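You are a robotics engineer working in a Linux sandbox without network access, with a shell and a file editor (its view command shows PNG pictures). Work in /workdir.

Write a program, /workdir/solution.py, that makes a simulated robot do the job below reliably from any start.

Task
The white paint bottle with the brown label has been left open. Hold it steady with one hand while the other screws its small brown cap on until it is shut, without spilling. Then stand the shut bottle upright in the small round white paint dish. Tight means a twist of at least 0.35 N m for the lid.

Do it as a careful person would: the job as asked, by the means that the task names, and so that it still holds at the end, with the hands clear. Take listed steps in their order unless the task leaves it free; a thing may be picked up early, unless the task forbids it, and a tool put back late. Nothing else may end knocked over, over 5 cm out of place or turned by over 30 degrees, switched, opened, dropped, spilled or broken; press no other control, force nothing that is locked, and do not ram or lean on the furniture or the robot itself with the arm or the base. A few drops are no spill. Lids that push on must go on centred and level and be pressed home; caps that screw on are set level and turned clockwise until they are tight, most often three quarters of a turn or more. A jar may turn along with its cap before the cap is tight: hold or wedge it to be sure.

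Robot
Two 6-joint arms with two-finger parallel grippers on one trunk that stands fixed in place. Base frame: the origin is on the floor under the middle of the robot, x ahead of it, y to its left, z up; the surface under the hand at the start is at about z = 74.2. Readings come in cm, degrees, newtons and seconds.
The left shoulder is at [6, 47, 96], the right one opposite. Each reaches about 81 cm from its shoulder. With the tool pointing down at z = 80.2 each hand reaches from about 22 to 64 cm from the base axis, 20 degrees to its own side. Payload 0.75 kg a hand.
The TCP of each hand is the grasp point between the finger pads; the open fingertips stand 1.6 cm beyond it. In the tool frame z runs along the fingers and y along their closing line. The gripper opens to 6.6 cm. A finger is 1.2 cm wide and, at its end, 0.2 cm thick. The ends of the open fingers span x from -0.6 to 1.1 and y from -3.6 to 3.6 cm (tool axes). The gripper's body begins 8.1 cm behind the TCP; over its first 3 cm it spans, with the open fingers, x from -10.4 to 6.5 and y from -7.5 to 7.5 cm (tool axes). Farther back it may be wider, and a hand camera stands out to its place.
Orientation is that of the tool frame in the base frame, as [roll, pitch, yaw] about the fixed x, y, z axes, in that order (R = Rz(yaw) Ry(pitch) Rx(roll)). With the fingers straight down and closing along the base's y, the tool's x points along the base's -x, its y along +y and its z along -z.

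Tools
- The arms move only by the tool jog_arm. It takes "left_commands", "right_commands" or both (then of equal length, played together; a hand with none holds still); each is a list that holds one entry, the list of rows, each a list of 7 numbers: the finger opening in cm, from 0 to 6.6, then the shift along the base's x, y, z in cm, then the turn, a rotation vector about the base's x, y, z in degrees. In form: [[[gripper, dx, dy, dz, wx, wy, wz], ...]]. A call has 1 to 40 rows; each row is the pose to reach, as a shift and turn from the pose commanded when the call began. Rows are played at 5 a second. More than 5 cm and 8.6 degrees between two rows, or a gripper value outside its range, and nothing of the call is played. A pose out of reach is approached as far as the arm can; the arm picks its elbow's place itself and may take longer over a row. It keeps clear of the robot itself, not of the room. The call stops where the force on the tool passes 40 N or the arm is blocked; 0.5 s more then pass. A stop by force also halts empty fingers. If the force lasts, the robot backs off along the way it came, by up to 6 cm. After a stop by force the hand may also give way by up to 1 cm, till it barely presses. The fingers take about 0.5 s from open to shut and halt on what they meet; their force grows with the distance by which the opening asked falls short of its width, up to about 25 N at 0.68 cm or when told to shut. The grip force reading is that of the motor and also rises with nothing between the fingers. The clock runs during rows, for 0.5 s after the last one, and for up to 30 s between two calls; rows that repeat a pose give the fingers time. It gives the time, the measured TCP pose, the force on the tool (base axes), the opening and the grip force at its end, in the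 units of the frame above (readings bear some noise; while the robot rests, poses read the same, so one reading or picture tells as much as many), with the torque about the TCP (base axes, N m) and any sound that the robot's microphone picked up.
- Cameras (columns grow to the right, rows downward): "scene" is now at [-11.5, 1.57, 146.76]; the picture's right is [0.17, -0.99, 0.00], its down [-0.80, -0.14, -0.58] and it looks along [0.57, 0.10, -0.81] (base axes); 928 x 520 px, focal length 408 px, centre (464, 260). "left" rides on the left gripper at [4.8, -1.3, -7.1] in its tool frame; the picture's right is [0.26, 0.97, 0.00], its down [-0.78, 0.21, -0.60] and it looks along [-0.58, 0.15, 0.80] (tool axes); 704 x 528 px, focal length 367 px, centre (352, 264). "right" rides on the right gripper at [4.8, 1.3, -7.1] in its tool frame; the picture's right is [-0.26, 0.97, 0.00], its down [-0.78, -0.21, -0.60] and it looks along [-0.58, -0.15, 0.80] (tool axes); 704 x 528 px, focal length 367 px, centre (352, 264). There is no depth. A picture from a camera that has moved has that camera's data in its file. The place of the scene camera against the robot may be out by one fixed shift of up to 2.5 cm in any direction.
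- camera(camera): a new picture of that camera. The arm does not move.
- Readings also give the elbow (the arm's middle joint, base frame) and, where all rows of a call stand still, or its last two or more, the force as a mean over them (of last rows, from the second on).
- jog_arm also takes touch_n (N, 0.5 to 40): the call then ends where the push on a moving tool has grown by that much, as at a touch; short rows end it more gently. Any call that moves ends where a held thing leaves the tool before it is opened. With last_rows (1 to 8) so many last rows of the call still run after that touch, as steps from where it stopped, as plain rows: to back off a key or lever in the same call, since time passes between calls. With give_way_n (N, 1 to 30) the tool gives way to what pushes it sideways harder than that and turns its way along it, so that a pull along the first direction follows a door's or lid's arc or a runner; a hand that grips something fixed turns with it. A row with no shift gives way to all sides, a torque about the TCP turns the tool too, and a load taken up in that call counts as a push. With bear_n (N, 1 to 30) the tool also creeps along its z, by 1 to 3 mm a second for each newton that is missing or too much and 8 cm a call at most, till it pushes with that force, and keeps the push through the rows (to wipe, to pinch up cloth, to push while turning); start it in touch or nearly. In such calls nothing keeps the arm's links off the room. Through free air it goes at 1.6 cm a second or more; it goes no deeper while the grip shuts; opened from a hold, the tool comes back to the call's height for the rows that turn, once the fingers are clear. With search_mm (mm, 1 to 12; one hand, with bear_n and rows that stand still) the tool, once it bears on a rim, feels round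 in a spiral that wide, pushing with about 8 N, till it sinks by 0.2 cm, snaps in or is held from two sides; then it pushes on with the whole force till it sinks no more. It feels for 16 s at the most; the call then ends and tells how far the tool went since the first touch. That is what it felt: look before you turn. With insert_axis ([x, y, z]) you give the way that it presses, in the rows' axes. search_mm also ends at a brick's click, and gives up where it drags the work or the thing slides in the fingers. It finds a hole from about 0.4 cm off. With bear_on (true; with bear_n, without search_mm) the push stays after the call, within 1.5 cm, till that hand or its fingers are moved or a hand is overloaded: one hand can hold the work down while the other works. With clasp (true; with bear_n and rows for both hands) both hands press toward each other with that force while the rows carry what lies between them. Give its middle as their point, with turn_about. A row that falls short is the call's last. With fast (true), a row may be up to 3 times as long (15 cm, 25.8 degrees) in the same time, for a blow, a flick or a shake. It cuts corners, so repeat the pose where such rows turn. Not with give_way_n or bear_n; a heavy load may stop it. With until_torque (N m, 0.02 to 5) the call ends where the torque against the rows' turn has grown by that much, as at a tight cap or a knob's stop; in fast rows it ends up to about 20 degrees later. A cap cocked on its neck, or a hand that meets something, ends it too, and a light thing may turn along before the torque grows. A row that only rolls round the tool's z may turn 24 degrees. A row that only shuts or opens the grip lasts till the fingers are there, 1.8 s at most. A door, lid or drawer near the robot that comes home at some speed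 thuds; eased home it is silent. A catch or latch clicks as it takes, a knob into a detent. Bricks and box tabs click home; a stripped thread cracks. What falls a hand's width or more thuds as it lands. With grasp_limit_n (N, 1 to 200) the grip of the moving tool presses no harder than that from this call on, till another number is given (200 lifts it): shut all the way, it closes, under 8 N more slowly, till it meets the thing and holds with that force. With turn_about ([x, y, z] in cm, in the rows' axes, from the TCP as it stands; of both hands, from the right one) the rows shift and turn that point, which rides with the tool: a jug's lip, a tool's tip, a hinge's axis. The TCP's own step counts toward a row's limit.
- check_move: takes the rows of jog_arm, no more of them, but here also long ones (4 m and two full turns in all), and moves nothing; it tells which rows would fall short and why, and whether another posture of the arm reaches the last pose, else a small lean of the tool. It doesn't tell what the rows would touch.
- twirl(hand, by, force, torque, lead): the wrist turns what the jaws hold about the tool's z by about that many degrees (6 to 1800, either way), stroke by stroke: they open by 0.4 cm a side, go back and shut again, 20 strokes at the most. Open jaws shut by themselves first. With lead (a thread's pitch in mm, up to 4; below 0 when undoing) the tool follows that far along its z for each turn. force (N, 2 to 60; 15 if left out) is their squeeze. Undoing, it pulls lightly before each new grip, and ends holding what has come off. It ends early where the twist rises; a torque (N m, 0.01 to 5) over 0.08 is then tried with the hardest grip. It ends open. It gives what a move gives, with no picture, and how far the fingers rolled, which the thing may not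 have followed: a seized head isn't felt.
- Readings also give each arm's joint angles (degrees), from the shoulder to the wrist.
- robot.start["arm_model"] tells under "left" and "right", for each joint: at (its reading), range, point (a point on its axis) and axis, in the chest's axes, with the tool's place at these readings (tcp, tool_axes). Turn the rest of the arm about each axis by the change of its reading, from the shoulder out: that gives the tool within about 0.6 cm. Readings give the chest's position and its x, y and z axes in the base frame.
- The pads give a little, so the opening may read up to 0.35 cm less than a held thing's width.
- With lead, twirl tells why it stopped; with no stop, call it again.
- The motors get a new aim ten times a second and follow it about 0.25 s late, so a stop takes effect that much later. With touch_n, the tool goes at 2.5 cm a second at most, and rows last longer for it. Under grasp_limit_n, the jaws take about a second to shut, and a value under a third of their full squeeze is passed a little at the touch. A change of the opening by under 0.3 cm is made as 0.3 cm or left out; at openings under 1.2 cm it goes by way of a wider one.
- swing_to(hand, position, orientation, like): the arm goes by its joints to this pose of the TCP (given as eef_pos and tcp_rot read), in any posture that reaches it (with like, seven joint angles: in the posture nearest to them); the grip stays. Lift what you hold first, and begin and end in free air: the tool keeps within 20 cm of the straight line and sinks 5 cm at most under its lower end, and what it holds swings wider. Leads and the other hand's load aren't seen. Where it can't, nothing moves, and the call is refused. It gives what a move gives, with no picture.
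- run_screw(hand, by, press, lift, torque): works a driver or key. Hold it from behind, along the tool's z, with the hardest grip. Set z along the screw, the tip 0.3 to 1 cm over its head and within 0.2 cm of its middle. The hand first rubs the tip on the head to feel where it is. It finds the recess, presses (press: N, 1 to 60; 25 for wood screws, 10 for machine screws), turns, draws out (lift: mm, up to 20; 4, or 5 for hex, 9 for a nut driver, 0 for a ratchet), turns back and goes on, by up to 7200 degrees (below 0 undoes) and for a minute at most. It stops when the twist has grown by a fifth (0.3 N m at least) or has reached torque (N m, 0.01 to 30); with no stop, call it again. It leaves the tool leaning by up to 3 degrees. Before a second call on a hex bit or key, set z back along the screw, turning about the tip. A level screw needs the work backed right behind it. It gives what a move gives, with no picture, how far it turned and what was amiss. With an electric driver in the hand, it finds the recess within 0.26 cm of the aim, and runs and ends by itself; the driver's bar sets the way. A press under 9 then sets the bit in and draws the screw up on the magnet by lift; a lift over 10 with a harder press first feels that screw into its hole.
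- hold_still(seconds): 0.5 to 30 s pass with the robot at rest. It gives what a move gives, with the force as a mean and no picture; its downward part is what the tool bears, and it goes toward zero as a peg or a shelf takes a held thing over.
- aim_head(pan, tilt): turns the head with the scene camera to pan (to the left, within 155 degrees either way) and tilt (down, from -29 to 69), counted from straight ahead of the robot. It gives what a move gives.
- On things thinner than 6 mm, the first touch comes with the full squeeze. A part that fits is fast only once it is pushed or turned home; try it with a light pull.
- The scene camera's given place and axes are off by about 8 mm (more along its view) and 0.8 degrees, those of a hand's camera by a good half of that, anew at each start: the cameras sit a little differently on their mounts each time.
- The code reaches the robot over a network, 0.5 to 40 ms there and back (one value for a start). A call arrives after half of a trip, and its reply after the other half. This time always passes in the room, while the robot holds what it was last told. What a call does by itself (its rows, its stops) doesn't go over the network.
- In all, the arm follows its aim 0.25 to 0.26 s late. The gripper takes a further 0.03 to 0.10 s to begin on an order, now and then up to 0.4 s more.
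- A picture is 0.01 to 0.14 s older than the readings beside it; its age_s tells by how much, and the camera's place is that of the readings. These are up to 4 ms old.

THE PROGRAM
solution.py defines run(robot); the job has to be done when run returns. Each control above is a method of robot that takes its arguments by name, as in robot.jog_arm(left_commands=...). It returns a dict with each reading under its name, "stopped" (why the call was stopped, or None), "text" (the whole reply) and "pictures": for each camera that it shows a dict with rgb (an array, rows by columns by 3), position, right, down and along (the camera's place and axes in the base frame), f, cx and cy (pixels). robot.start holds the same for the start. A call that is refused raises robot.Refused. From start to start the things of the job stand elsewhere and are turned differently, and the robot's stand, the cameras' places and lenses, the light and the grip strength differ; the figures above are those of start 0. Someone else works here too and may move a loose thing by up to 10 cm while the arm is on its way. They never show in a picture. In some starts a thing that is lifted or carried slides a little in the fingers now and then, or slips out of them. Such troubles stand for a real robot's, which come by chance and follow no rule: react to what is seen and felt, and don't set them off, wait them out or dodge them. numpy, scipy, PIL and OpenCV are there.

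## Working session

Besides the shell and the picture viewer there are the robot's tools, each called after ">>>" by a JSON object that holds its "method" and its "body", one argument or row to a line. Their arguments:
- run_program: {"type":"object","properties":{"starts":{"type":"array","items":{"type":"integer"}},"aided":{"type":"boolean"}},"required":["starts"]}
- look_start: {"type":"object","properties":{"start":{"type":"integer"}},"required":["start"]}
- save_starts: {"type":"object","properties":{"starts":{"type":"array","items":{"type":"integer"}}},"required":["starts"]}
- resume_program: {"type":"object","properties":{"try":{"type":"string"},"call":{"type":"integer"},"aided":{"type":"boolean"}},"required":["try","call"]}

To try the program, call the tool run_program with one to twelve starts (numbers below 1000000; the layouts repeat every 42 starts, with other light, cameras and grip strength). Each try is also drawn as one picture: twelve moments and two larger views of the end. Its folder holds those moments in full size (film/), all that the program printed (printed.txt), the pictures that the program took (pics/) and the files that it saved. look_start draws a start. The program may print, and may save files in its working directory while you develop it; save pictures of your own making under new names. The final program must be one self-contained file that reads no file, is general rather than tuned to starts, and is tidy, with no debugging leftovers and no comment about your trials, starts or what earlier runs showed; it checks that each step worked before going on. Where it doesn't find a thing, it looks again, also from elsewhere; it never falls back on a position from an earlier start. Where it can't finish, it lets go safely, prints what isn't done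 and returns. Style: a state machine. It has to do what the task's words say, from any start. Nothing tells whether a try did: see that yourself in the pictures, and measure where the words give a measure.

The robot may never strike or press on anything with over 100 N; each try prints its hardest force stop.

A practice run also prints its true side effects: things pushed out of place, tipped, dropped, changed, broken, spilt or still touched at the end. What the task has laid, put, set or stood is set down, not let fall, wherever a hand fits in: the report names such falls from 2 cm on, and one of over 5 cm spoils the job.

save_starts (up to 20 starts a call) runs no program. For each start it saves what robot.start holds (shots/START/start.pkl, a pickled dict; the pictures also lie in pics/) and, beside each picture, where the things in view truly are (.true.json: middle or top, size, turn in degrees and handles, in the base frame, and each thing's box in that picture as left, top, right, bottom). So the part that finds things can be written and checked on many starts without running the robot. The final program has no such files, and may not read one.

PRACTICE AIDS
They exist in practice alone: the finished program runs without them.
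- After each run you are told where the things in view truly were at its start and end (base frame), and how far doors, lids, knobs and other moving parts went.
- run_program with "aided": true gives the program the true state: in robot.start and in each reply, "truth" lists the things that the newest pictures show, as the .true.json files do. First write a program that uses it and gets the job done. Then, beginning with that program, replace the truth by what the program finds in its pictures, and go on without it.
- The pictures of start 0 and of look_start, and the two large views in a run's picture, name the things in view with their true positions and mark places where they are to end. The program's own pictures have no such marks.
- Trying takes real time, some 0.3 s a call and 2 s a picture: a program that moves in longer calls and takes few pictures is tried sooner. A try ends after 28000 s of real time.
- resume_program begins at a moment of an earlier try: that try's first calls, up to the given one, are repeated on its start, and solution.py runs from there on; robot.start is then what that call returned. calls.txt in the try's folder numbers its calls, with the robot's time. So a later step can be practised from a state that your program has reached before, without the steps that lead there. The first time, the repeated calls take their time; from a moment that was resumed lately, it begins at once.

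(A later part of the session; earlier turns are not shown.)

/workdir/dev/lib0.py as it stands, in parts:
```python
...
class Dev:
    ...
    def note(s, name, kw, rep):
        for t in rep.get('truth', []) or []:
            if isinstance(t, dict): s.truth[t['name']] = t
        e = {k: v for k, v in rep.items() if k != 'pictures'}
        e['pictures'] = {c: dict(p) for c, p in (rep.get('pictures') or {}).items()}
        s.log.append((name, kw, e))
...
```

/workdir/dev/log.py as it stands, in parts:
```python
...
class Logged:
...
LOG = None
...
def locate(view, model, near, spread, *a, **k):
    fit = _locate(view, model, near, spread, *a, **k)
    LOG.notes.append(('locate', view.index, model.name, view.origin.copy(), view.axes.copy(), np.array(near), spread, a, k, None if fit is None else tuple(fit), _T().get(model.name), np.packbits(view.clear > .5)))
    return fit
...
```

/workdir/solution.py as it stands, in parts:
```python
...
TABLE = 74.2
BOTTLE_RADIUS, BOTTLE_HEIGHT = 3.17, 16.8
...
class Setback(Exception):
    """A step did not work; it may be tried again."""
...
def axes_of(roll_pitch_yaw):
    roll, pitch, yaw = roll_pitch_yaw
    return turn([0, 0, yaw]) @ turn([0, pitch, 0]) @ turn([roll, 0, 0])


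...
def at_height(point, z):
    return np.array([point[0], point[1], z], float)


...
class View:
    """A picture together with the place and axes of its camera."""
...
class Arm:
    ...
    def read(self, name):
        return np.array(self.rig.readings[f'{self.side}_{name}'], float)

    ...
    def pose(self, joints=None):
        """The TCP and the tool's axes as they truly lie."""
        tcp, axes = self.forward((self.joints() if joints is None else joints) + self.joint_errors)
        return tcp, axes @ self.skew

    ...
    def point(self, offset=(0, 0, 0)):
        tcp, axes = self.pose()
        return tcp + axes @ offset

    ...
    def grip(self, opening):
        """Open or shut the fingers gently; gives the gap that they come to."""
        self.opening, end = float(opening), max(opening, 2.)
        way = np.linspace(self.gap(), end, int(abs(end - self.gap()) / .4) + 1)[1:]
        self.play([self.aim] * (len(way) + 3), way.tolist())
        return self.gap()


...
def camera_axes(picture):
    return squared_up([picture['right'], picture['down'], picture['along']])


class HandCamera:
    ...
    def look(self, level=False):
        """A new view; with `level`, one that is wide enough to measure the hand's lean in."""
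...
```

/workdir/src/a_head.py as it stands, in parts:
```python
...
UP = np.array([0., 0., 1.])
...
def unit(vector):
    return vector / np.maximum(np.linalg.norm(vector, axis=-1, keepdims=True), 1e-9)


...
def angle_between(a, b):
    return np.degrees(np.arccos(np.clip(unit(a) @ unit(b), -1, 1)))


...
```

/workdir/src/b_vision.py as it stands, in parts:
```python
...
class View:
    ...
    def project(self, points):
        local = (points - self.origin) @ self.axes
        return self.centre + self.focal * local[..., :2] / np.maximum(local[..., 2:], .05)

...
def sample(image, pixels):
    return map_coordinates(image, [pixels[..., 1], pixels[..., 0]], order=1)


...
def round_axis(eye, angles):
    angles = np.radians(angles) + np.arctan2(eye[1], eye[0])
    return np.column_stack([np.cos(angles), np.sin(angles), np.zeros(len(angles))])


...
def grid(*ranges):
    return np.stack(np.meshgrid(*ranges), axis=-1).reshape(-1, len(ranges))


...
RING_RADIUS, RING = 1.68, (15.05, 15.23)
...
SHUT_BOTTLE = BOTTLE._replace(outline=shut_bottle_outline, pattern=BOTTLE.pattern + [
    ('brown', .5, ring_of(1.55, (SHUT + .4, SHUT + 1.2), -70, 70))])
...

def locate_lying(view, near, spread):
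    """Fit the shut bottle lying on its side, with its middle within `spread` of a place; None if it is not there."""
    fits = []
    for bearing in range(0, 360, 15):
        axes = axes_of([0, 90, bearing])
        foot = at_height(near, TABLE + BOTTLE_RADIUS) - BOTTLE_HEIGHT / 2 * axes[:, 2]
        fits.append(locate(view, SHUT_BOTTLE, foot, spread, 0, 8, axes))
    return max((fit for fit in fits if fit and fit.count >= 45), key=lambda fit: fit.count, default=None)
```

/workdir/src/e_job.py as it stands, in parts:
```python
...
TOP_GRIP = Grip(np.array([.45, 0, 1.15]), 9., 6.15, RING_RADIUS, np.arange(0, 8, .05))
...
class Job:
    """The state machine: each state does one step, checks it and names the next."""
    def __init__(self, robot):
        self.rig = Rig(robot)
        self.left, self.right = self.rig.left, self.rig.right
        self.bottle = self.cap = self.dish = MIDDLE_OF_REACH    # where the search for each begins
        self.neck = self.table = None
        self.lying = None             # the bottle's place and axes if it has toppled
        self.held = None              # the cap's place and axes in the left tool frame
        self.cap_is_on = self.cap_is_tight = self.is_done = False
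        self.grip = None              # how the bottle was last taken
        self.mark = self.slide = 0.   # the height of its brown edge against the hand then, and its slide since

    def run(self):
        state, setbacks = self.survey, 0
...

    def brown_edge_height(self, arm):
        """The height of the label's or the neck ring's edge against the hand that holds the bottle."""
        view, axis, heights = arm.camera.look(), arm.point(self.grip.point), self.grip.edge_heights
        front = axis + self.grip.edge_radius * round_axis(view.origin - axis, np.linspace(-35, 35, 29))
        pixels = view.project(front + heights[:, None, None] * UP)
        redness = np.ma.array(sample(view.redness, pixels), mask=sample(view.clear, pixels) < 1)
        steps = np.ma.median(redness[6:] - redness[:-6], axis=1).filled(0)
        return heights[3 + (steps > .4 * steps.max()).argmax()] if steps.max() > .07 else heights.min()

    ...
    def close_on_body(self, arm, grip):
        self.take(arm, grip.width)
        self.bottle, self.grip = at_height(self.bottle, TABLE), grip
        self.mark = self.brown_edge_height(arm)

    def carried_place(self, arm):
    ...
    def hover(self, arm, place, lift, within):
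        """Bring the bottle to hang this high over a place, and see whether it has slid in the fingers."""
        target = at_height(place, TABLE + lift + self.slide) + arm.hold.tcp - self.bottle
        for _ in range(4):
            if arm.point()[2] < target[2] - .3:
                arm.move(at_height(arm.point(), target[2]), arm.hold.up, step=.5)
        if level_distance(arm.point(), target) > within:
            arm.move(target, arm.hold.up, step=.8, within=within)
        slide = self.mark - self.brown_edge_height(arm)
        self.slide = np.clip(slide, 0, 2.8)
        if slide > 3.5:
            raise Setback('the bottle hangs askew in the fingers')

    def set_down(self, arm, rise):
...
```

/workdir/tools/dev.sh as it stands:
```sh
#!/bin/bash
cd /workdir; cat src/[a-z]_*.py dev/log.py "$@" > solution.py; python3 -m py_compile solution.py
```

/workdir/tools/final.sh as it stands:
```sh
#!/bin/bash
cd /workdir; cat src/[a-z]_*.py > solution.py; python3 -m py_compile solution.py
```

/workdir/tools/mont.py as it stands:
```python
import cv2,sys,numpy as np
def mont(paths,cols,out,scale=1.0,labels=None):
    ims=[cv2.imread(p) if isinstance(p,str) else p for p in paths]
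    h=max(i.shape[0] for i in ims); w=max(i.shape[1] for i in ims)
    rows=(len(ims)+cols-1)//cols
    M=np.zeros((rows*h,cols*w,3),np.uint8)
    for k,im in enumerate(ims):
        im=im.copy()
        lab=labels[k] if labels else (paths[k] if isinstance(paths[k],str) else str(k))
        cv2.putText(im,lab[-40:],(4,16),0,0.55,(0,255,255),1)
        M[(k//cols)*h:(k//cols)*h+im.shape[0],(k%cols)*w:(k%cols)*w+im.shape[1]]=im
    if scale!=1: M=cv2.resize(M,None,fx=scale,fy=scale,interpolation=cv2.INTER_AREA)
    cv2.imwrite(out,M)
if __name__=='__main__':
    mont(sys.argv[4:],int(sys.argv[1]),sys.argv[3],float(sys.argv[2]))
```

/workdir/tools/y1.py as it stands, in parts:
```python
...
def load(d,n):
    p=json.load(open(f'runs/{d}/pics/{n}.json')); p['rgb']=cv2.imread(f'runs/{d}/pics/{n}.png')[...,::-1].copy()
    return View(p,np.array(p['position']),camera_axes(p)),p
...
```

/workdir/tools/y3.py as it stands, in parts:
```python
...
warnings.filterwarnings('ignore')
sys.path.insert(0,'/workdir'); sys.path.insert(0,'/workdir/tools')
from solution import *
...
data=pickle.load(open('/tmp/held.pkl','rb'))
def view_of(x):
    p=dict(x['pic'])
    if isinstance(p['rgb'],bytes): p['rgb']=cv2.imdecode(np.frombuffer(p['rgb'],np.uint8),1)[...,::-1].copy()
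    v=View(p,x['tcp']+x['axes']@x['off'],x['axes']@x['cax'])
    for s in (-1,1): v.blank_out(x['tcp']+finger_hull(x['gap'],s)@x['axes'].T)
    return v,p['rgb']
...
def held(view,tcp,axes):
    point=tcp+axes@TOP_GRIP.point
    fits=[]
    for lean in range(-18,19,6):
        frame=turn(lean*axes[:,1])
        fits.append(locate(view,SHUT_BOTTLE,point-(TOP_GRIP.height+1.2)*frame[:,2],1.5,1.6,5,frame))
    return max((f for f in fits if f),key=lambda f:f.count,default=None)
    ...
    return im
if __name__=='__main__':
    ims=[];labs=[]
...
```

View /tmp/m.png

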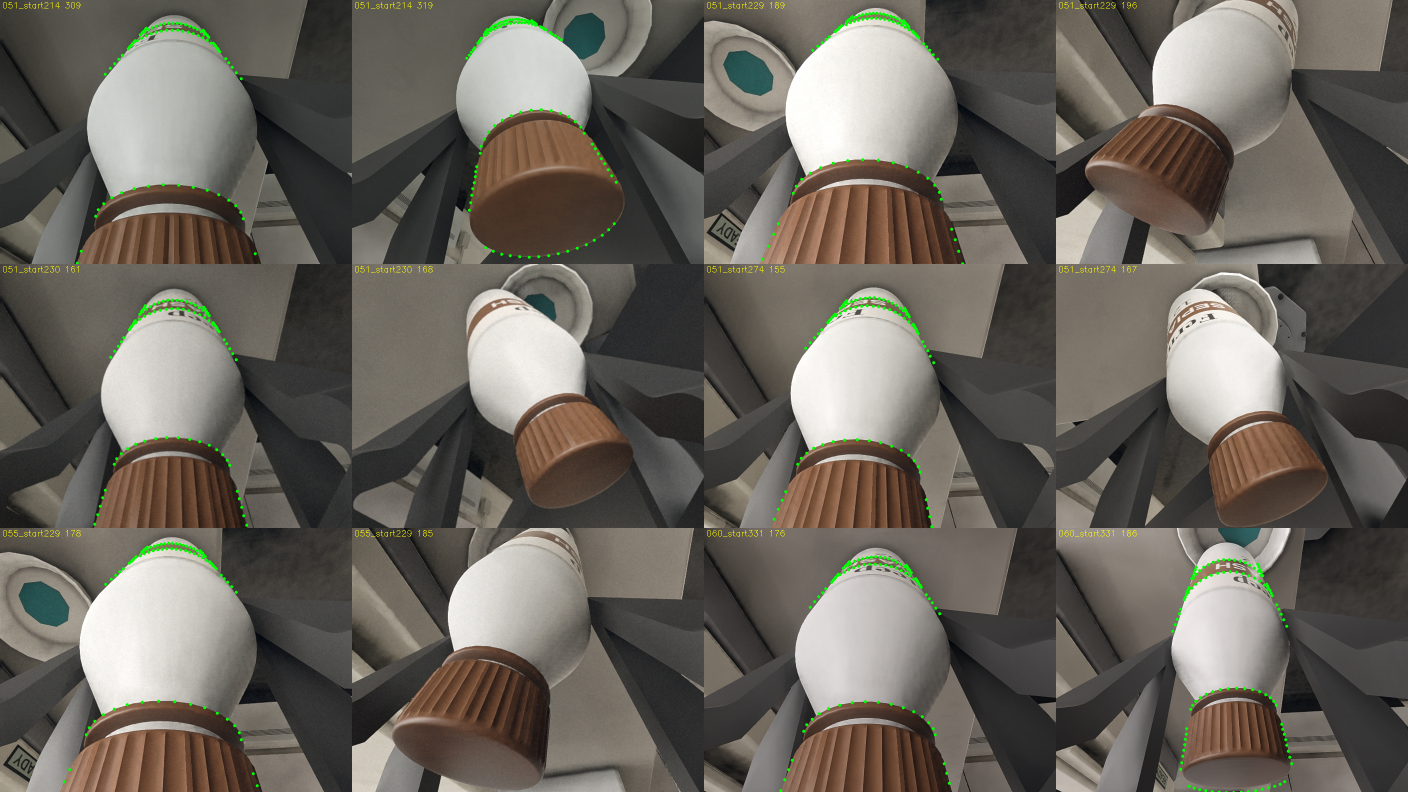

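```bash
cd /workdir && cat > tools/y4.py <<'E'
import os; os.environ['OMP_NUM_THREADS']='1'
import sys; sys.path.insert(0,'/workdir/tools')
from y3 import *
from multiprocessing import Pool
def held2(view,point):
    leans=grid([-10,0,10],[-10,0,10],[0])
    fits=[locate(view,SHUT_BOTTLE,point-10.2*a[:,2],1.5,1.6,8,a) for a in map(turn,leans)]
    return max(filter(None,fits),key=lambda f:f.count,default=None)
def edge(v,axis):
    g=TOP_GRIP; heights=g.edge_heights
    front = axis + g.edge_radius * round_axis(v.origin - axis, np.linspace(-35, 35, 29))
    pixels = v.project(front + heights[:, None, None] * UP)
    redness = np.ma.array(sample(v.redness, pixels), mask=sample(v.clear, pixels) < 1)
    steps = np.ma.median(redness[6:] - redness[:-6], axis=1).filled(0)
    return heights[3 + (steps > .4 * steps.max()).argmax()] if steps.max()>.07 else 0
def do(k):
    g=data[k]; out=[]
    odd=max(x['tilt'] for x in g)>=3
    for j,x in enumerate(g):
        if not odd and j not in (0,len(g)-1): continue
        v,_=view_of(x); point=x['tcp']+x['axes']@TOP_GRIP.point; ax=unit(x['l']-x['b']); th=(point-x['b'])@ax; e=edge(v,point)
        if j==0: mark,th0=e,th
        if j==0 and len(g)>1: continue
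        f=held2(v,point)
        out.append((x['run'],x['i'],x['tilt'],th-th0,mark-e)+((mark-RING[0]+(point-f.place)@f.axes[:,2],angle_between(f.axes[:,2],UP),angle_between(f.axes[:,2],ax),f.share,f.count) if f else (np.nan,)*5))
    return out
if __name__=='__main__':
    R=sum(Pool(2).map(do,range(len(data)),1),[])
    print('run i tilt true_slide edge_slide fit_slide fit_lean axis_err share count')
    for r in R:
        if r[2]>=3 or r[3]>.6 or not abs(r[5])<.5 or r[6]>2.5: print(r[0],r[1],np.array(r[2:],float))
    A=np.array([r[2:] for r in R],float); q=(A[:,0]<3)&(A[:,1]<.6)
    print(q.sum(),'quiet; no fit',np.isnan(A[q,3]).sum(),'slide pct',np.nanpercentile(A[q,3],[0,5,50,95,100]),'lean',np.nanpercentile(A[q,4],[50,95,100]))
E
time python3 tools/y4.py
```

```text
run i tilt true_slide edge_slide fit_slide fit_lean axis_err share count
041_start239 196 [ 1.   -0.07  0.1   0.91 11.9  11.19  0.42 37.  ]
041_start246 155 [ 0.   -0.09  0.    0.93 11.22 10.49  0.41 36.  ]
041_start247 176 [ 0.   -0.4   0.05   nan   nan   nan   nan   nan]
041_start250 188 [ 1.    2.74  2.75  2.7   1.34  1.72  0.4  45.  ]
042_start254 200 [ 0.    1.25  1.45  1.07  0.23  0.49  0.6  52.  ]
042_start255 161 [ 0.    1.86  1.95  1.76  0.26  0.26  0.47 45.  ]
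043_start254 203 [ 0.    0.49  0.55  0.57  0.21  0.21  0.54 44.  ]
043_start264 159 [ 1.    1.82  1.85  1.67  0.72  0.72  0.47 52.  ]
043_start270 124 [ 2.    2.18  1.75  2.31  1.83  0.35  0.63 68.  ]
043_start270 175 [ 1.   -0.07  0.05   nan   nan   nan   nan   nan]
051_start214 193 [ 0.    1.67  1.85  1.69  0.52  0.52  0.47 42.  ]
051_start214 232 [ 0.    2.01  1.75  1.85  0.46  0.46  0.43 45.  ]
051_start214 282 [ 1.    1.    1.2   1.05  0.62  0.49  0.53 45.  ]
051_start214 319 [ 7.    2.    6.2   2.06  7.37  0.58  0.45 50.  ]
051_start214 323 [ 6.    1.74  6.2   2.05  6.7   0.59  0.43 48.  ]
051_start214 328 [6.   1.68 6.2   nan  nan  nan  nan  nan]
051_start214 332 [ 6.    1.65  6.2   2.1   6.08  1.36  0.4  45.  ]
051_start229 196 [17.    2.33  5.85 -1.29 11.   14.15  0.44 34.  ]
051_start229 203 [16.    2.3   5.85  2.05 14.71  1.72  0.41 30.  ]
051_start229 207 [17.    2.3   5.85 -1.1  14.69 14.22  0.47 37.  ]
051_start230 168 [17.    1.98  5.85  1.64 16.31  0.9   0.65 66.  ]
051_start232 160 [ 1.    0.75  0.6   0.49  0.87  0.62  0.64 51.  ]
051_start274 167 [16.    1.83  5.95  1.49 15.33  0.29  0.69 72.  ]
054_start316 51 [ 0.    1.92  2.3   1.85  0.87  0.14  0.46 47.  ]
055_start214 249 [ 0.    2.04  2.2   2.06  0.41  0.4   0.41 42.  ]
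055_start223 201 [ 1.    1.41  1.85  1.25  0.46  0.72  0.69 59.  ]
055_start229 185 [10.    1.98  6.2    nan   nan   nan   nan   nan]
055_start229 241 [0.   0.06 0.05  nan  nan  nan  nan  nan]
055_start235 285 [ 0.   -0.1   0.05   nan   nan   nan   nan   nan]
060_start331 186 [ 9.    0.    0.4   1.77  6.03  6.03  0.5  52.  ]
060_start331 189 [ 9.    0.    0.45  1.82  5.2   5.2   0.58 60.  ]
060_start331 193 [ 9.    0.    0.45  1.78  5.01  5.01  0.54 56.  ]
060_start331 197 [ 9.    0.    0.45  1.78  5.    5.    0.58 59.  ]
83 quiet; no fit 4 slide pct [-0.3  -0.24 -0.12  0.26  0.93] lean [ 0.57  1.1  11.9 ]
real	2m24.506s
user	4m30.928s
sys	0m0.383s
```

```bash
cd /workdir && python3 - <<'E'
p='src/b_vision.py'; s=open(p).read()
old=s[s.index("def locate_lying("):]
new='''def locate_turned(view, point, height, spread, rise, attitudes):
    """Fit the shut bottle from each of these attitudes, its axis passing near `point` at this height on the bottle."""
    fits = [locate(view, SHUT_BOTTLE, point - height * axes[:, 2], spread, rise, 8, axes) for axes in attitudes]
    return max((fit for fit in fits if fit and fit.count >= 45), key=lambda fit: fit.count, default=None)


def locate_lying(view, near, spread):
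    """Fit the shut bottle lying on its side, with its middle within `spread` of a place; None if it is not there."""
    attitudes = [axes_of([0, 90, bearing]) for bearing in range(0, 360, 15)]
    return locate_turned(view, at_height(near, TABLE + BOTTLE_RADIUS), BOTTLE_HEIGHT / 2, spread, 0, attitudes)
'''
s=s.replace(old,new); open(p,'w').write(s)
p='src/e_job.py'; s=open(p).read()
s=s.replace('''        self.mark = self.slide = 0.   # the height of its brown edge against the hand then, and its slide since
''','''        self.mark = self.slide = 0.   # the height of its brown edge against the hand then, and its slide since
        self.brown = None             # where the hand's camera saw brown then
''')
s=s.replace('''    def brown_edge_height(self, arm):
        """The height of the label's or the neck ring's edge against the hand that holds the bottle."""
        view, axis, heights = arm.camera.look(), arm.point(self.grip.point), self.grip.edge_heights
''','''    def follow_load(self, arm):
        """See how far the bottle has slid in the fingers, and make up for a lean that the shut bottle has taken."""
        view, axis = arm.camera.look(), arm.point(self.grip.point)
        height = self.brown_edge_height(view, axis)
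        if self.cap_is_tight and np.minimum(view.brown, self.brown).sum() < .8 * self.brown.sum():
            leans = map(turn, grid([-10, 0, 10], [-10, 0, 10], [0]))
            bottle = locate_turned(view, axis, self.grip.height + 1.2, 1.5, 1.6, leans)
            if bottle is not None:
                arm.hold = arm.hold._replace(up=arm.pose()[1].T @ bottle.axes[:, 2])
                height = RING[0] - (axis - bottle.place) @ bottle.axes[:, 2]
        self.slide = np.clip(self.mark - height, 0, 2.8)
        if self.mark - height > 3.5:
            raise Setback('the bottle hangs askew in the fingers')

    def brown_edge_height(self, view, axis):
        """The height of the label's or the neck ring's edge against the point of the bottle's axis that is held."""
        heights = self.grip.edge_heights
''')
s=s.replace('''        self.mark = self.brown_edge_height(arm)
''','''        view = arm.camera.look()
        self.mark, self.brown = self.brown_edge_height(view, arm.point(grip.point)), view.brown
''')
s=s.replace('''        slide = self.mark - self.brown_edge_height(arm)
        self.slide = np.clip(slide, 0, 2.8)
        if slide > 3.5:
            raise Setback('the bottle hangs askew in the fingers')
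''','''        self.follow_load(arm)
''')
open(p,'w').write(s)
E
grep -n "brown_edge_height\|follow_load" src/e_job.py; tools/final.sh; awk 'length>120{print FILENAME": "FNR}' solution.py
cat > tools/y5.py <<'E'
import sys; sys.path.insert(0,'/workdir/tools')
from y3 import *
Q=[]
for g in data:
    for j,x in enumerate(g):
        v,_=view_of(x); point=x['tcp']+x['axes']@TOP_GRIP.point; th=(point-x['b'])@unit(x['l']-x['b'])
        if j==0: b0,th0=v.brown,th; continue
        r=np.minimum(v.brown,b0).sum()/b0.sum(); Q.append((x['tilt'],th-th0,r))
Q=np.array(Q); q=(Q[:,0]<3)&(Q[:,1]<.4)
print('quiet',q.sum(),np.percentile(Q[q,2],[0,2,5,20,50]),'open gate',(Q[q,2]<.8).sum())
print(Q[~q].round(2).tolist())
E
python3 tools/y5.py
cat > dev/slack2.py <<'E'

# ---- practice only: imitate a short slip over the rim
import time
T0 = time.time()
SLACK = {'armed': False, 'used': False}
_carry = Job.carry
def _armed_carry(self, arm, way, lift):
    SLACK['armed'] = self.cap_is_tight and lift > 3 and bool(LOG.truth)
    try: return _carry(self, arm, way, lift)
    finally: SLACK['armed'] = False
Job.carry = _armed_carry
_load = Job.follow_load
def _follow_load(self, arm):
    up = arm.hold.up
    try: return _load(self, arm)
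    finally:
        if SLACK['used']:
            b = LOG.truth['sepia wash bottle']
            print('  load', len(LOG.log), b['centre'], 'tilt', b['tilt'], 'slide', round(self.slide, 1), 'turned', round(angle_between(up, arm.hold.up)))
Job.follow_load = _follow_load
class Enough(Exception): pass
def _jog(s, **kw):
    pick = int(abs(LOG.start['left_force'][0] * 10 + LOG.start['right_force'][1] * 10 + LOG.start['left_eef_pos'][0] * 100))
    at, count = [7.6, 6.5, 5.3, 4.1][pick % 4], 2 + pick // 4 % 2
    if SLACK['armed'] and not SLACK['used'] and 'right_commands' in kw:
        b, d = (np.array(s.truth[n]['centre'][:2]) for n in ('sepia wash bottle', 'paint dish'))
        rows = kw['right_commands'][0]
        k = next((k for k, row in enumerate(rows) if np.linalg.norm(b + row[1:3] - d) < at), None)
        if k is not None:
            print('  slack at', at, 'rows', count, 'call', len(s.log)); SLACK['used'] = True
            for row in rows[k:k + count]: row[0] = 6.35
            rows += [[0] + rows[-1][1:]] * 2
    rep = s.r.jog_arm(**kw); s.note('jog_arm', kw, rep)
    if s.truth and (s.truth.get('sepia wash bottle', {}).get('tilt', 0) > 50 or time.time() - T0 > 2700): raise Enough
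    return rep
Logged.jog_arm = _jog
_logged_run = run
def run(robot):
    try: _logged_run(robot)
    except Enough: print('  practice try cut short', round(time.time() - T0))
E
tools/dev.sh dev/slack2.py
```

```text
384:    def follow_load(self, arm):
387:        height = self.brown_edge_height(view, axis)
398:    def brown_edge_height(self, view, axis):
551:        self.mark, self.brown = self.brown_edge_height(view, arm.point(grip.point)), view.brown
573:        self.follow_load(arm)
quiet 291 [0.87 0.95 0.96 0.98 0.99] open gate 0
[[1.0, 2.55, 0.27], [1.0, 2.7, 0.26], [1.0, 2.79, 0.27], [1.0, 2.74, 0.28], [0.0, 1.25, 0.63], [0.0, 1.86, 0.6], [0.0, 0.55, 0.97], [0.0, 0.48, 0.97], [0.0, 0.49, 0.97], [1.0, 1.82, 0.38], [2.0, 2.18, 0.35], [0.0, 1.67, 0.45], [0.0, 2.01, 0.45], [0.0, 0.44, 0.99], [1.0, 1.0, 0.91], [7.0, 2.0, 0.6], [6.0, 1.74, 0.6], [6.0, 1.68, 0.5], [6.0, 1.65, 0.49], [17.0, 2.33, 0.22], [16.0, 2.3, 0.23], [17.0, 2.3, 0.22], [17.0, 1.98, 0.3], [1.0, 0.75, 0.99], [16.0, 1.83, 0.38], [0.0, 1.92, 0.49], [0.0, 2.04, 0.42], [0.0, 0.53, 0.99], [1.0, 1.41, 0.63], [10.0, 1.98, 0.34], [9.0, 0.0, 0.43], [9.0, 0.0, 0.45], [9.0, 0.0, 0.44], [9.0, 0.0, 0.44]]
```

>>> {"method": "run_program", "body": {
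  "starts": [331,229,230,274,210,242,249,235],
  "aided": true
}}

```text
start 331: the program ran to its end; ended at 380 s after 207 calls; force stops 0; side effects: none; picture: runs/061_start331/film.png
truly, at the start (base frame, cm): sepia wash bottle middle [45.7, 0.8, 82.6], turned -85.0 degrees; paint dish middle [28.3, -10.0, 75.4], turned 142.0 degrees; flatbed scanner scan button middle [47.5, -19.2, 83.5], slid to -0.0 (shut 0.0, open 0.2); lid middle [61.5, 16.3, 75.0], turned -45.0 degrees
truly, at the end (base frame, cm): sepia wash bottle middle [27.4, -10.3, 83.0], turned -97.0 degrees; paint dish middle [27.2, -10.6, 75.4], turned 146.0 degrees; lid middle [27.4, -10.3, 91.0], turned 16.0 degrees; flatbed scanner scan button middle [47.5, -19.2, 83.5], slid to -0.0 (shut 0.0, open 0.2)
truly, parts that move: flatbed scanner scan button slides from 0 (shut) to 2 (open) mm: -0 at the start, -0 to -0 on the way, -0 at the end; scanner lid turns from 0 (shut) to 80 (open) degrees: -0 at the start, -0 to -0 on the way, -0 at the end
  slack at 7.6 rows 3 call 157
stand_in_dish: the right fingers have lost their hold
  load 188 [33.9, -6.0, 86.0] tilt 0 slide 0.1 turned 0
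  load 190 [29.8, -7.7, 86.2] tilt 0 slide 0.3 turned 0
  load 192 [25.6, -9.4, 86.5] tilt 1 slide 0.3 turned 0
  load 196 [27.2, -10.6, 86.4] tilt 0 slide 0.2 turned 0

start 229: the program ran to its end; ended at 337 s after 178 calls; force stops 0; side effects: none; picture: runs/061_start229/film.png
truly, at the start (base frame, cm): sepia wash bottle middle [64.4, 11.8, 82.6], turned -131.0 degrees; paint dish middle [46.8, -11.2, 75.4], turned -105.0 degrees; flatbed scanner scan button middle [44.0, -29.8, 83.5], slid to -0.0 (shut 0.0, open 0.2); lid middle [58.0, 5.7, 75.0], turned -45.0 degrees
truly, at the end (base frame, cm): sepia wash bottle middle [46.4, -11.1, 83.0], turned -174.0 degrees; paint dish middle [46.8, -11.2, 75.4], turned -106.0 degrees; flatbed scanner scan button middle [44.0, -29.8, 83.5], slid to -0.0 (shut 0.0, open 0.2); lid middle [46.4, -11.1, 91.0], turned 18.0 degrees
truly, parts that move: flatbed scanner scan button slides from 0 (shut) to 2 (open) mm: -0 at the start, -0 to -0 on the way, -0 at the end; printer paper drawer slides from 0 (shut) to 306 (open) mm: 0 at the start, 0 to 0 on the way, 0 at the end; scanner lid turns from 0 (shut) to 80 (open) degrees: -0 at the start, -0 to -0 on the way, -0 at the end
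  slack at 5.3 rows 2 call 158
  load 160 [46.7, -10.7, 84.3] tilt 2 slide 1.8 turned 0
  load 165 [46.6, -11.2, 85.4] tilt 2 slide 1.7 turned 0

start 230: the program ran to its end; ended at 391 s after 206 calls; force stops 0; side effects: none; picture: runs/061_start230/film.png
truly, at the start (base frame, cm): sepia wash bottle middle [34.2, -20.7, 82.6], turned -112.0 degrees; paint dish middle [24.4, -11.8, 75.4], turned 3.0 degrees; flatbed scanner scan button middle [40.4, -26.3, 83.5], slid to -0.0 (shut 0.0, open 0.2); scanner lid middle [67.8, -28.2, 85.0], turned to -0.0 degrees (shut 0.0, open 80.0); lid middle [54.4, 9.2, 75.0], turned -45.0 degrees
truly, at the end (base frame, cm): sepia wash bottle middle [24.5, -11.7, 83.0], turned -95.0 degrees; paint dish middle [24.4, -11.8, 75.4], turned 3.0 degrees; lid middle [24.5, -11.7, 91.0], turned 37.0 degrees; flatbed scanner scan button middle [40.4, -26.3, 83.5], slid to -0.0 (shut 0.0, open 0.2)
truly, parts that move: flatbed scanner scan button slides from 0 (shut) to 2 (open) mm: -0 at the start, -0 to -0 on the way, -0 at the end; scanner lid turns from 0 (shut) to 80 (open) degrees: -0 at the start, -0 to -0 on the way, -0 at the end
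  slack at 4.1 rows 3 call 150
  load 152 [26.1, -11.1, 84.7] tilt 9 slide 1.8 turned 9
stand_in_dish: the bottle is not seen at the dish
  load 187 [36.1, -7.1, 86.2] tilt 0 slide 0.0 turned 0
  load 189 [30.9, -9.3, 86.1] tilt 0 slide 0.0 turned 0
  load 191 [25.6, -11.6, 86.3] tilt 1 slide 0.1 turned 0
  load 195 [24.4, -11.8, 86.0] tilt 0 slide 0.0 turned 0

start 274: the program ran to its end; ended at 386 s after 205 calls; force stops 0; side effects: none; picture: runs/061_start274/film.png
truly, at the start (base frame, cm): sepia wash bottle middle [45.4, 1.1, 82.6], turned 23.0 degrees; paint dish middle [26.9, -15.8, 75.4], turned 129.0 degrees; flatbed scanner scan button middle [44.0, -22.8, 83.5], slid to -0.0 (shut 0.0, open 0.2); lid middle [58.0, 12.8, 75.0], turned -45.0 degrees; scanner lid middle [71.4, -24.6, 85.0], turned to -0.0 degrees (shut 0.0, open 80.0)
truly, at the end (base frame, cm): sepia wash bottle middle [27.0, -15.7, 83.0], turned 18.0 degrees; paint dish middle [26.9, -15.8, 75.4], turned 129.0 degrees; lid middle [27.0, -15.7, 91.0], turned 33.0 degrees; flatbed scanner scan button middle [44.0, -22.8, 83.5], slid to -0.0 (shut 0.0, open 0.2)
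truly, parts that move: flatbed scanner scan button slides from 0 (shut) to 2 (open) mm: -0 at the start, -0 to -0 on the way, -0 at the end; scanner lid turns from 0 (shut) to 80 (open) degrees: -0 at the start, -0 to -0 on the way, -0 at the end
  slack at 7.6 rows 2 call 154
stand_in_dish: the right fingers have lost their hold
  load 185 [33.5, -9.7, 85.6] tilt 0 slide 0.0 turned 0
  load 187 [30.4, -13.2, 86.0] tilt 0 slide 0.0 turned 0
  load 189 [27.0, -16.7, 86.0] tilt 1 slide 0.0 turned 0
  load 194 [26.9, -15.9, 85.9] tilt 0 slide 0.0 turned 0

start 210: the program ran to its end; ended at 307 s after 163 calls; force stops 0; side effects: wash bottle tipped; wash bottle was dropped, not set down; picture: runs/061_start210/film.png
truly, at the start (base frame, cm): sepia wash bottle middle [48.2, 7.7, 82.6], turned -91.0 degrees; paint dish middle [27.5, -11.2, 75.4], turned -59.0 degrees; flatbed scanner scan button middle [44.0, -22.8, 83.5], slid to -0.0 (shut 0.0, open 0.2)
truly, at the end (base frame, cm): sepia wash bottle middle [41.6, 2.9, 77.3], turned -42.0 degrees; paint dish middle [27.5, -11.2, 75.4], turned -59.0 degrees; flatbed scanner scan button middle [44.0, -22.8, 83.5], slid to -0.0 (shut 0.0, open 0.2); lid middle [46.9, 8.8, 77.3], turned -42.0 degrees; scanner lid middle [71.3, -24.7, 85.0], turned to -0.0 degrees (shut 0.0, open 80.0)
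truly, parts that move: flatbed scanner scan button slides from 0 (shut) to 2 (open) mm: -0 at the start, -0 to -0 on the way, -0 at the end; scanner lid turns from 0 (shut) to 80 (open) degrees: -0 at the start, -0 to -0 on the way, -0 at the end
  slack at 7.6 rows 2 call 163
  practice try cut short 997

start 242: the program ran to its end; ended at 285 s after 150 calls; force stops 0; side effects: wash bottle tipped; wash bottle was dropped, not set down; picture: runs/061_start242/film.png
truly, at the start (base frame, cm): sepia wash bottle middle [40.3, 0.2, 82.6], turned 146.0 degrees; paint dish middle [26.7, -7.8, 75.4], turned 119.0 degrees; flatbed scanner scan button middle [40.5, -26.3, 83.5], slid to -0.0 (shut 0.0, open 0.2); scanner lid middle [67.8, -28.2, 85.0], turned to -0.0 degrees (shut 0.0, open 80.0); lid middle [54.4, 9.2, 75.0], turned -45.0 degrees
truly, at the end (base frame, cm): sepia wash bottle middle [44.7, 1.1, 77.3], turned 131.0 degrees; paint dish middle [26.7, -7.8, 75.4], turned 119.0 degrees; flatbed scanner scan button middle [40.5, -26.3, 83.5], slid to -0.0 (shut 0.0, open 0.2); lid middle [50.8, 6.3, 77.3], turned 131.0 degrees; scanner lid middle [67.8, -28.2, 85.0], turned to -0.0 degrees (shut 0.0, open 80.0)
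truly, parts that move: flatbed scanner scan button slides from 0 (shut) to 2 (open) mm: -0 at the start, -0 to -0 on the way, -0 at the end; scanner lid turns from 0 (shut) to 80 (open) degrees: -0 at the start, -0 to -0 on the way, -0 at the end
  slack at 7.6 rows 2 call 150
  practice try cut short 935

start 249: the program ran to its end; ended at 390 s after 212 calls; force stops 0; side effects: none; picture: runs/061_start249/film.png
truly, at the start (base frame, cm): sepia wash bottle middle [54.4, -3.2, 82.6], turned 36.0 degrees; paint dish middle [26.4, -12.6, 75.4], turned 25.0 degrees; flatbed scanner scan button middle [40.5, -26.3, 83.5], slid to -0.0 (shut 0.0, open 0.2); lid middle [54.4, 9.2, 75.0], turned -45.0 degrees; scanner lid middle [67.8, -28.2, 85.0], turned to -0.0 degrees (shut 0.0, open 80.0)
truly, at the end (base frame, cm): sepia wash bottle middle [26.3, -12.5, 83.0], turned 19.0 degrees; paint dish middle [26.2, -12.8, 75.4], turned 24.0 degrees; lid middle [26.3, -12.5, 91.0], turned 29.0 degrees; flatbed scanner scan button middle [40.5, -26.3, 83.5], slid to -0.0 (shut 0.0, open 0.2)
truly, parts that move: flatbed scanner scan button slides from 0 (shut) to 2 (open) mm: -0 at the start, -0 to -0 on the way, -0 at the end; scanner lid turns from 0 (shut) to 80 (open) degrees: -0 at the start, -0 to -0 on the way, -0 at the end
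  slack at 6.5 rows 3 call 161
stand_in_dish: the right fingers have lost their hold
  load 193 [33.7, -8.0, 85.9] tilt 0 slide 0.0 turned 0
  load 195 [30.0, -10.4, 86.1] tilt 0 slide 0.0 turned 0
  load 197 [26.4, -12.4, 86.3] tilt 1 slide 0.1 turned 0
  load 201 [26.1, -12.8, 86.0] tilt 0 slide 0.0 turned 0

start 235: the program ran to its end; ended at 389 s after 206 calls; force stops 0; side effects: none; picture: runs/061_start235/film.png
truly, at the start (base frame, cm): sepia wash bottle middle [38.8, -17.9, 82.6], turned 10.0 degrees; paint dish middle [25.4, -24.5, 75.4], turned -33.0 degrees; flatbed scanner scan button middle [36.9, -29.8, 83.5], slid to -0.0 (shut 0.0, open 0.2); scanner lid middle [64.3, -31.7, 85.0], turned to -0.0 degrees (shut 0.0, open 80.0); lid middle [50.9, 5.7, 75.0], turned -45.0 degrees
truly, at the end (base frame, cm): sepia wash bottle middle [25.4, -24.4, 83.0], turned 13.0 degrees; paint dish middle [25.4, -24.5, 75.4], turned -33.0 degrees; lid middle [25.4, -24.4, 91.0], turned 25.0 degrees; flatbed scanner scan button middle [36.9, -29.8, 83.5], slid to -0.0 (shut 0.0, open 0.2); scanner lid middle [64.3, -31.7, 85.0], turned to -0.0 degrees (shut 0.0, open 80.0)
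truly, parts that move: flatbed scanner scan button slides from 0 (shut) to 2 (open) mm: -0 at the start, -0 to -0 on the way, -0 at the end; scanner lid turns from 0 (shut) to 80 (open) degrees: -0 at the start, -0 to -0 on the way, -0 at the end
  slack at 7.6 rows 3 call 153
stand_in_dish: the right fingers have lost their hold
  load 186 [29.5, -16.3, 86.0] tilt 0 slide 0.0 turned 0
  load 188 [27.3, -20.6, 86.2] tilt 0 slide 0.0 turned 0
  load 190 [25.2, -24.7, 86.3] tilt 1 slide 0.0 turned 0
  load 195 [25.4, -24.4, 86.3] tilt 1 slide 0.0 turned 0
```

```bash
cd /workdir && tools/final.sh; md5sum solution.py; wc -l solution.py; awk 'length>120{print FILENAME": "FNR}' solution.py; grep -n -E "truth|LOG\b|pickle|open\(|debug|SLACK|TODO|import time" solution.py; cp solution.py keep/final_062.py; rm -rf keep/src_062; cp -r src keep/src_062
python3 - <<'E'
import sys, pickle, warnings, numpy as np, cv2, importlib.util
warnings.filterwarnings('ignore')
def mod(p):
    s=importlib.util.spec_from_file_location('m',p); m=importlib.util.module_from_spec(s); s.loader.exec_module(m); return m
log=pickle.load(open('runs/055_start233/log.pkl','rb')); p=dict(log[185][2]['pictures']['scene']); p['rgb']=cv2.imdecode(np.frombuffer(p['rgb'],np.uint8),1)[...,::-1].copy()
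for f in ('keep/final_059.py','solution.py'):
    m=mod(f); v=m.View(p,np.array(p['position']),m.camera_axes(p)); r=m.locate_lying(v,np.array([35,-10,74.2]),25); print(f,r.place.round(2),r.axes[:,2].round(2),r.count)
E
```

```text
d4becdca8d941f273b83cb169e9a8fd0  solution.py
1409 solution.py
keep/final_059.py [ 32.88 -11.79  78.24] [-0.63 -0.77 -0.03] 87
solution.py [ 32.88 -11.79  78.24] [-0.63 -0.77 -0.03] 87
```

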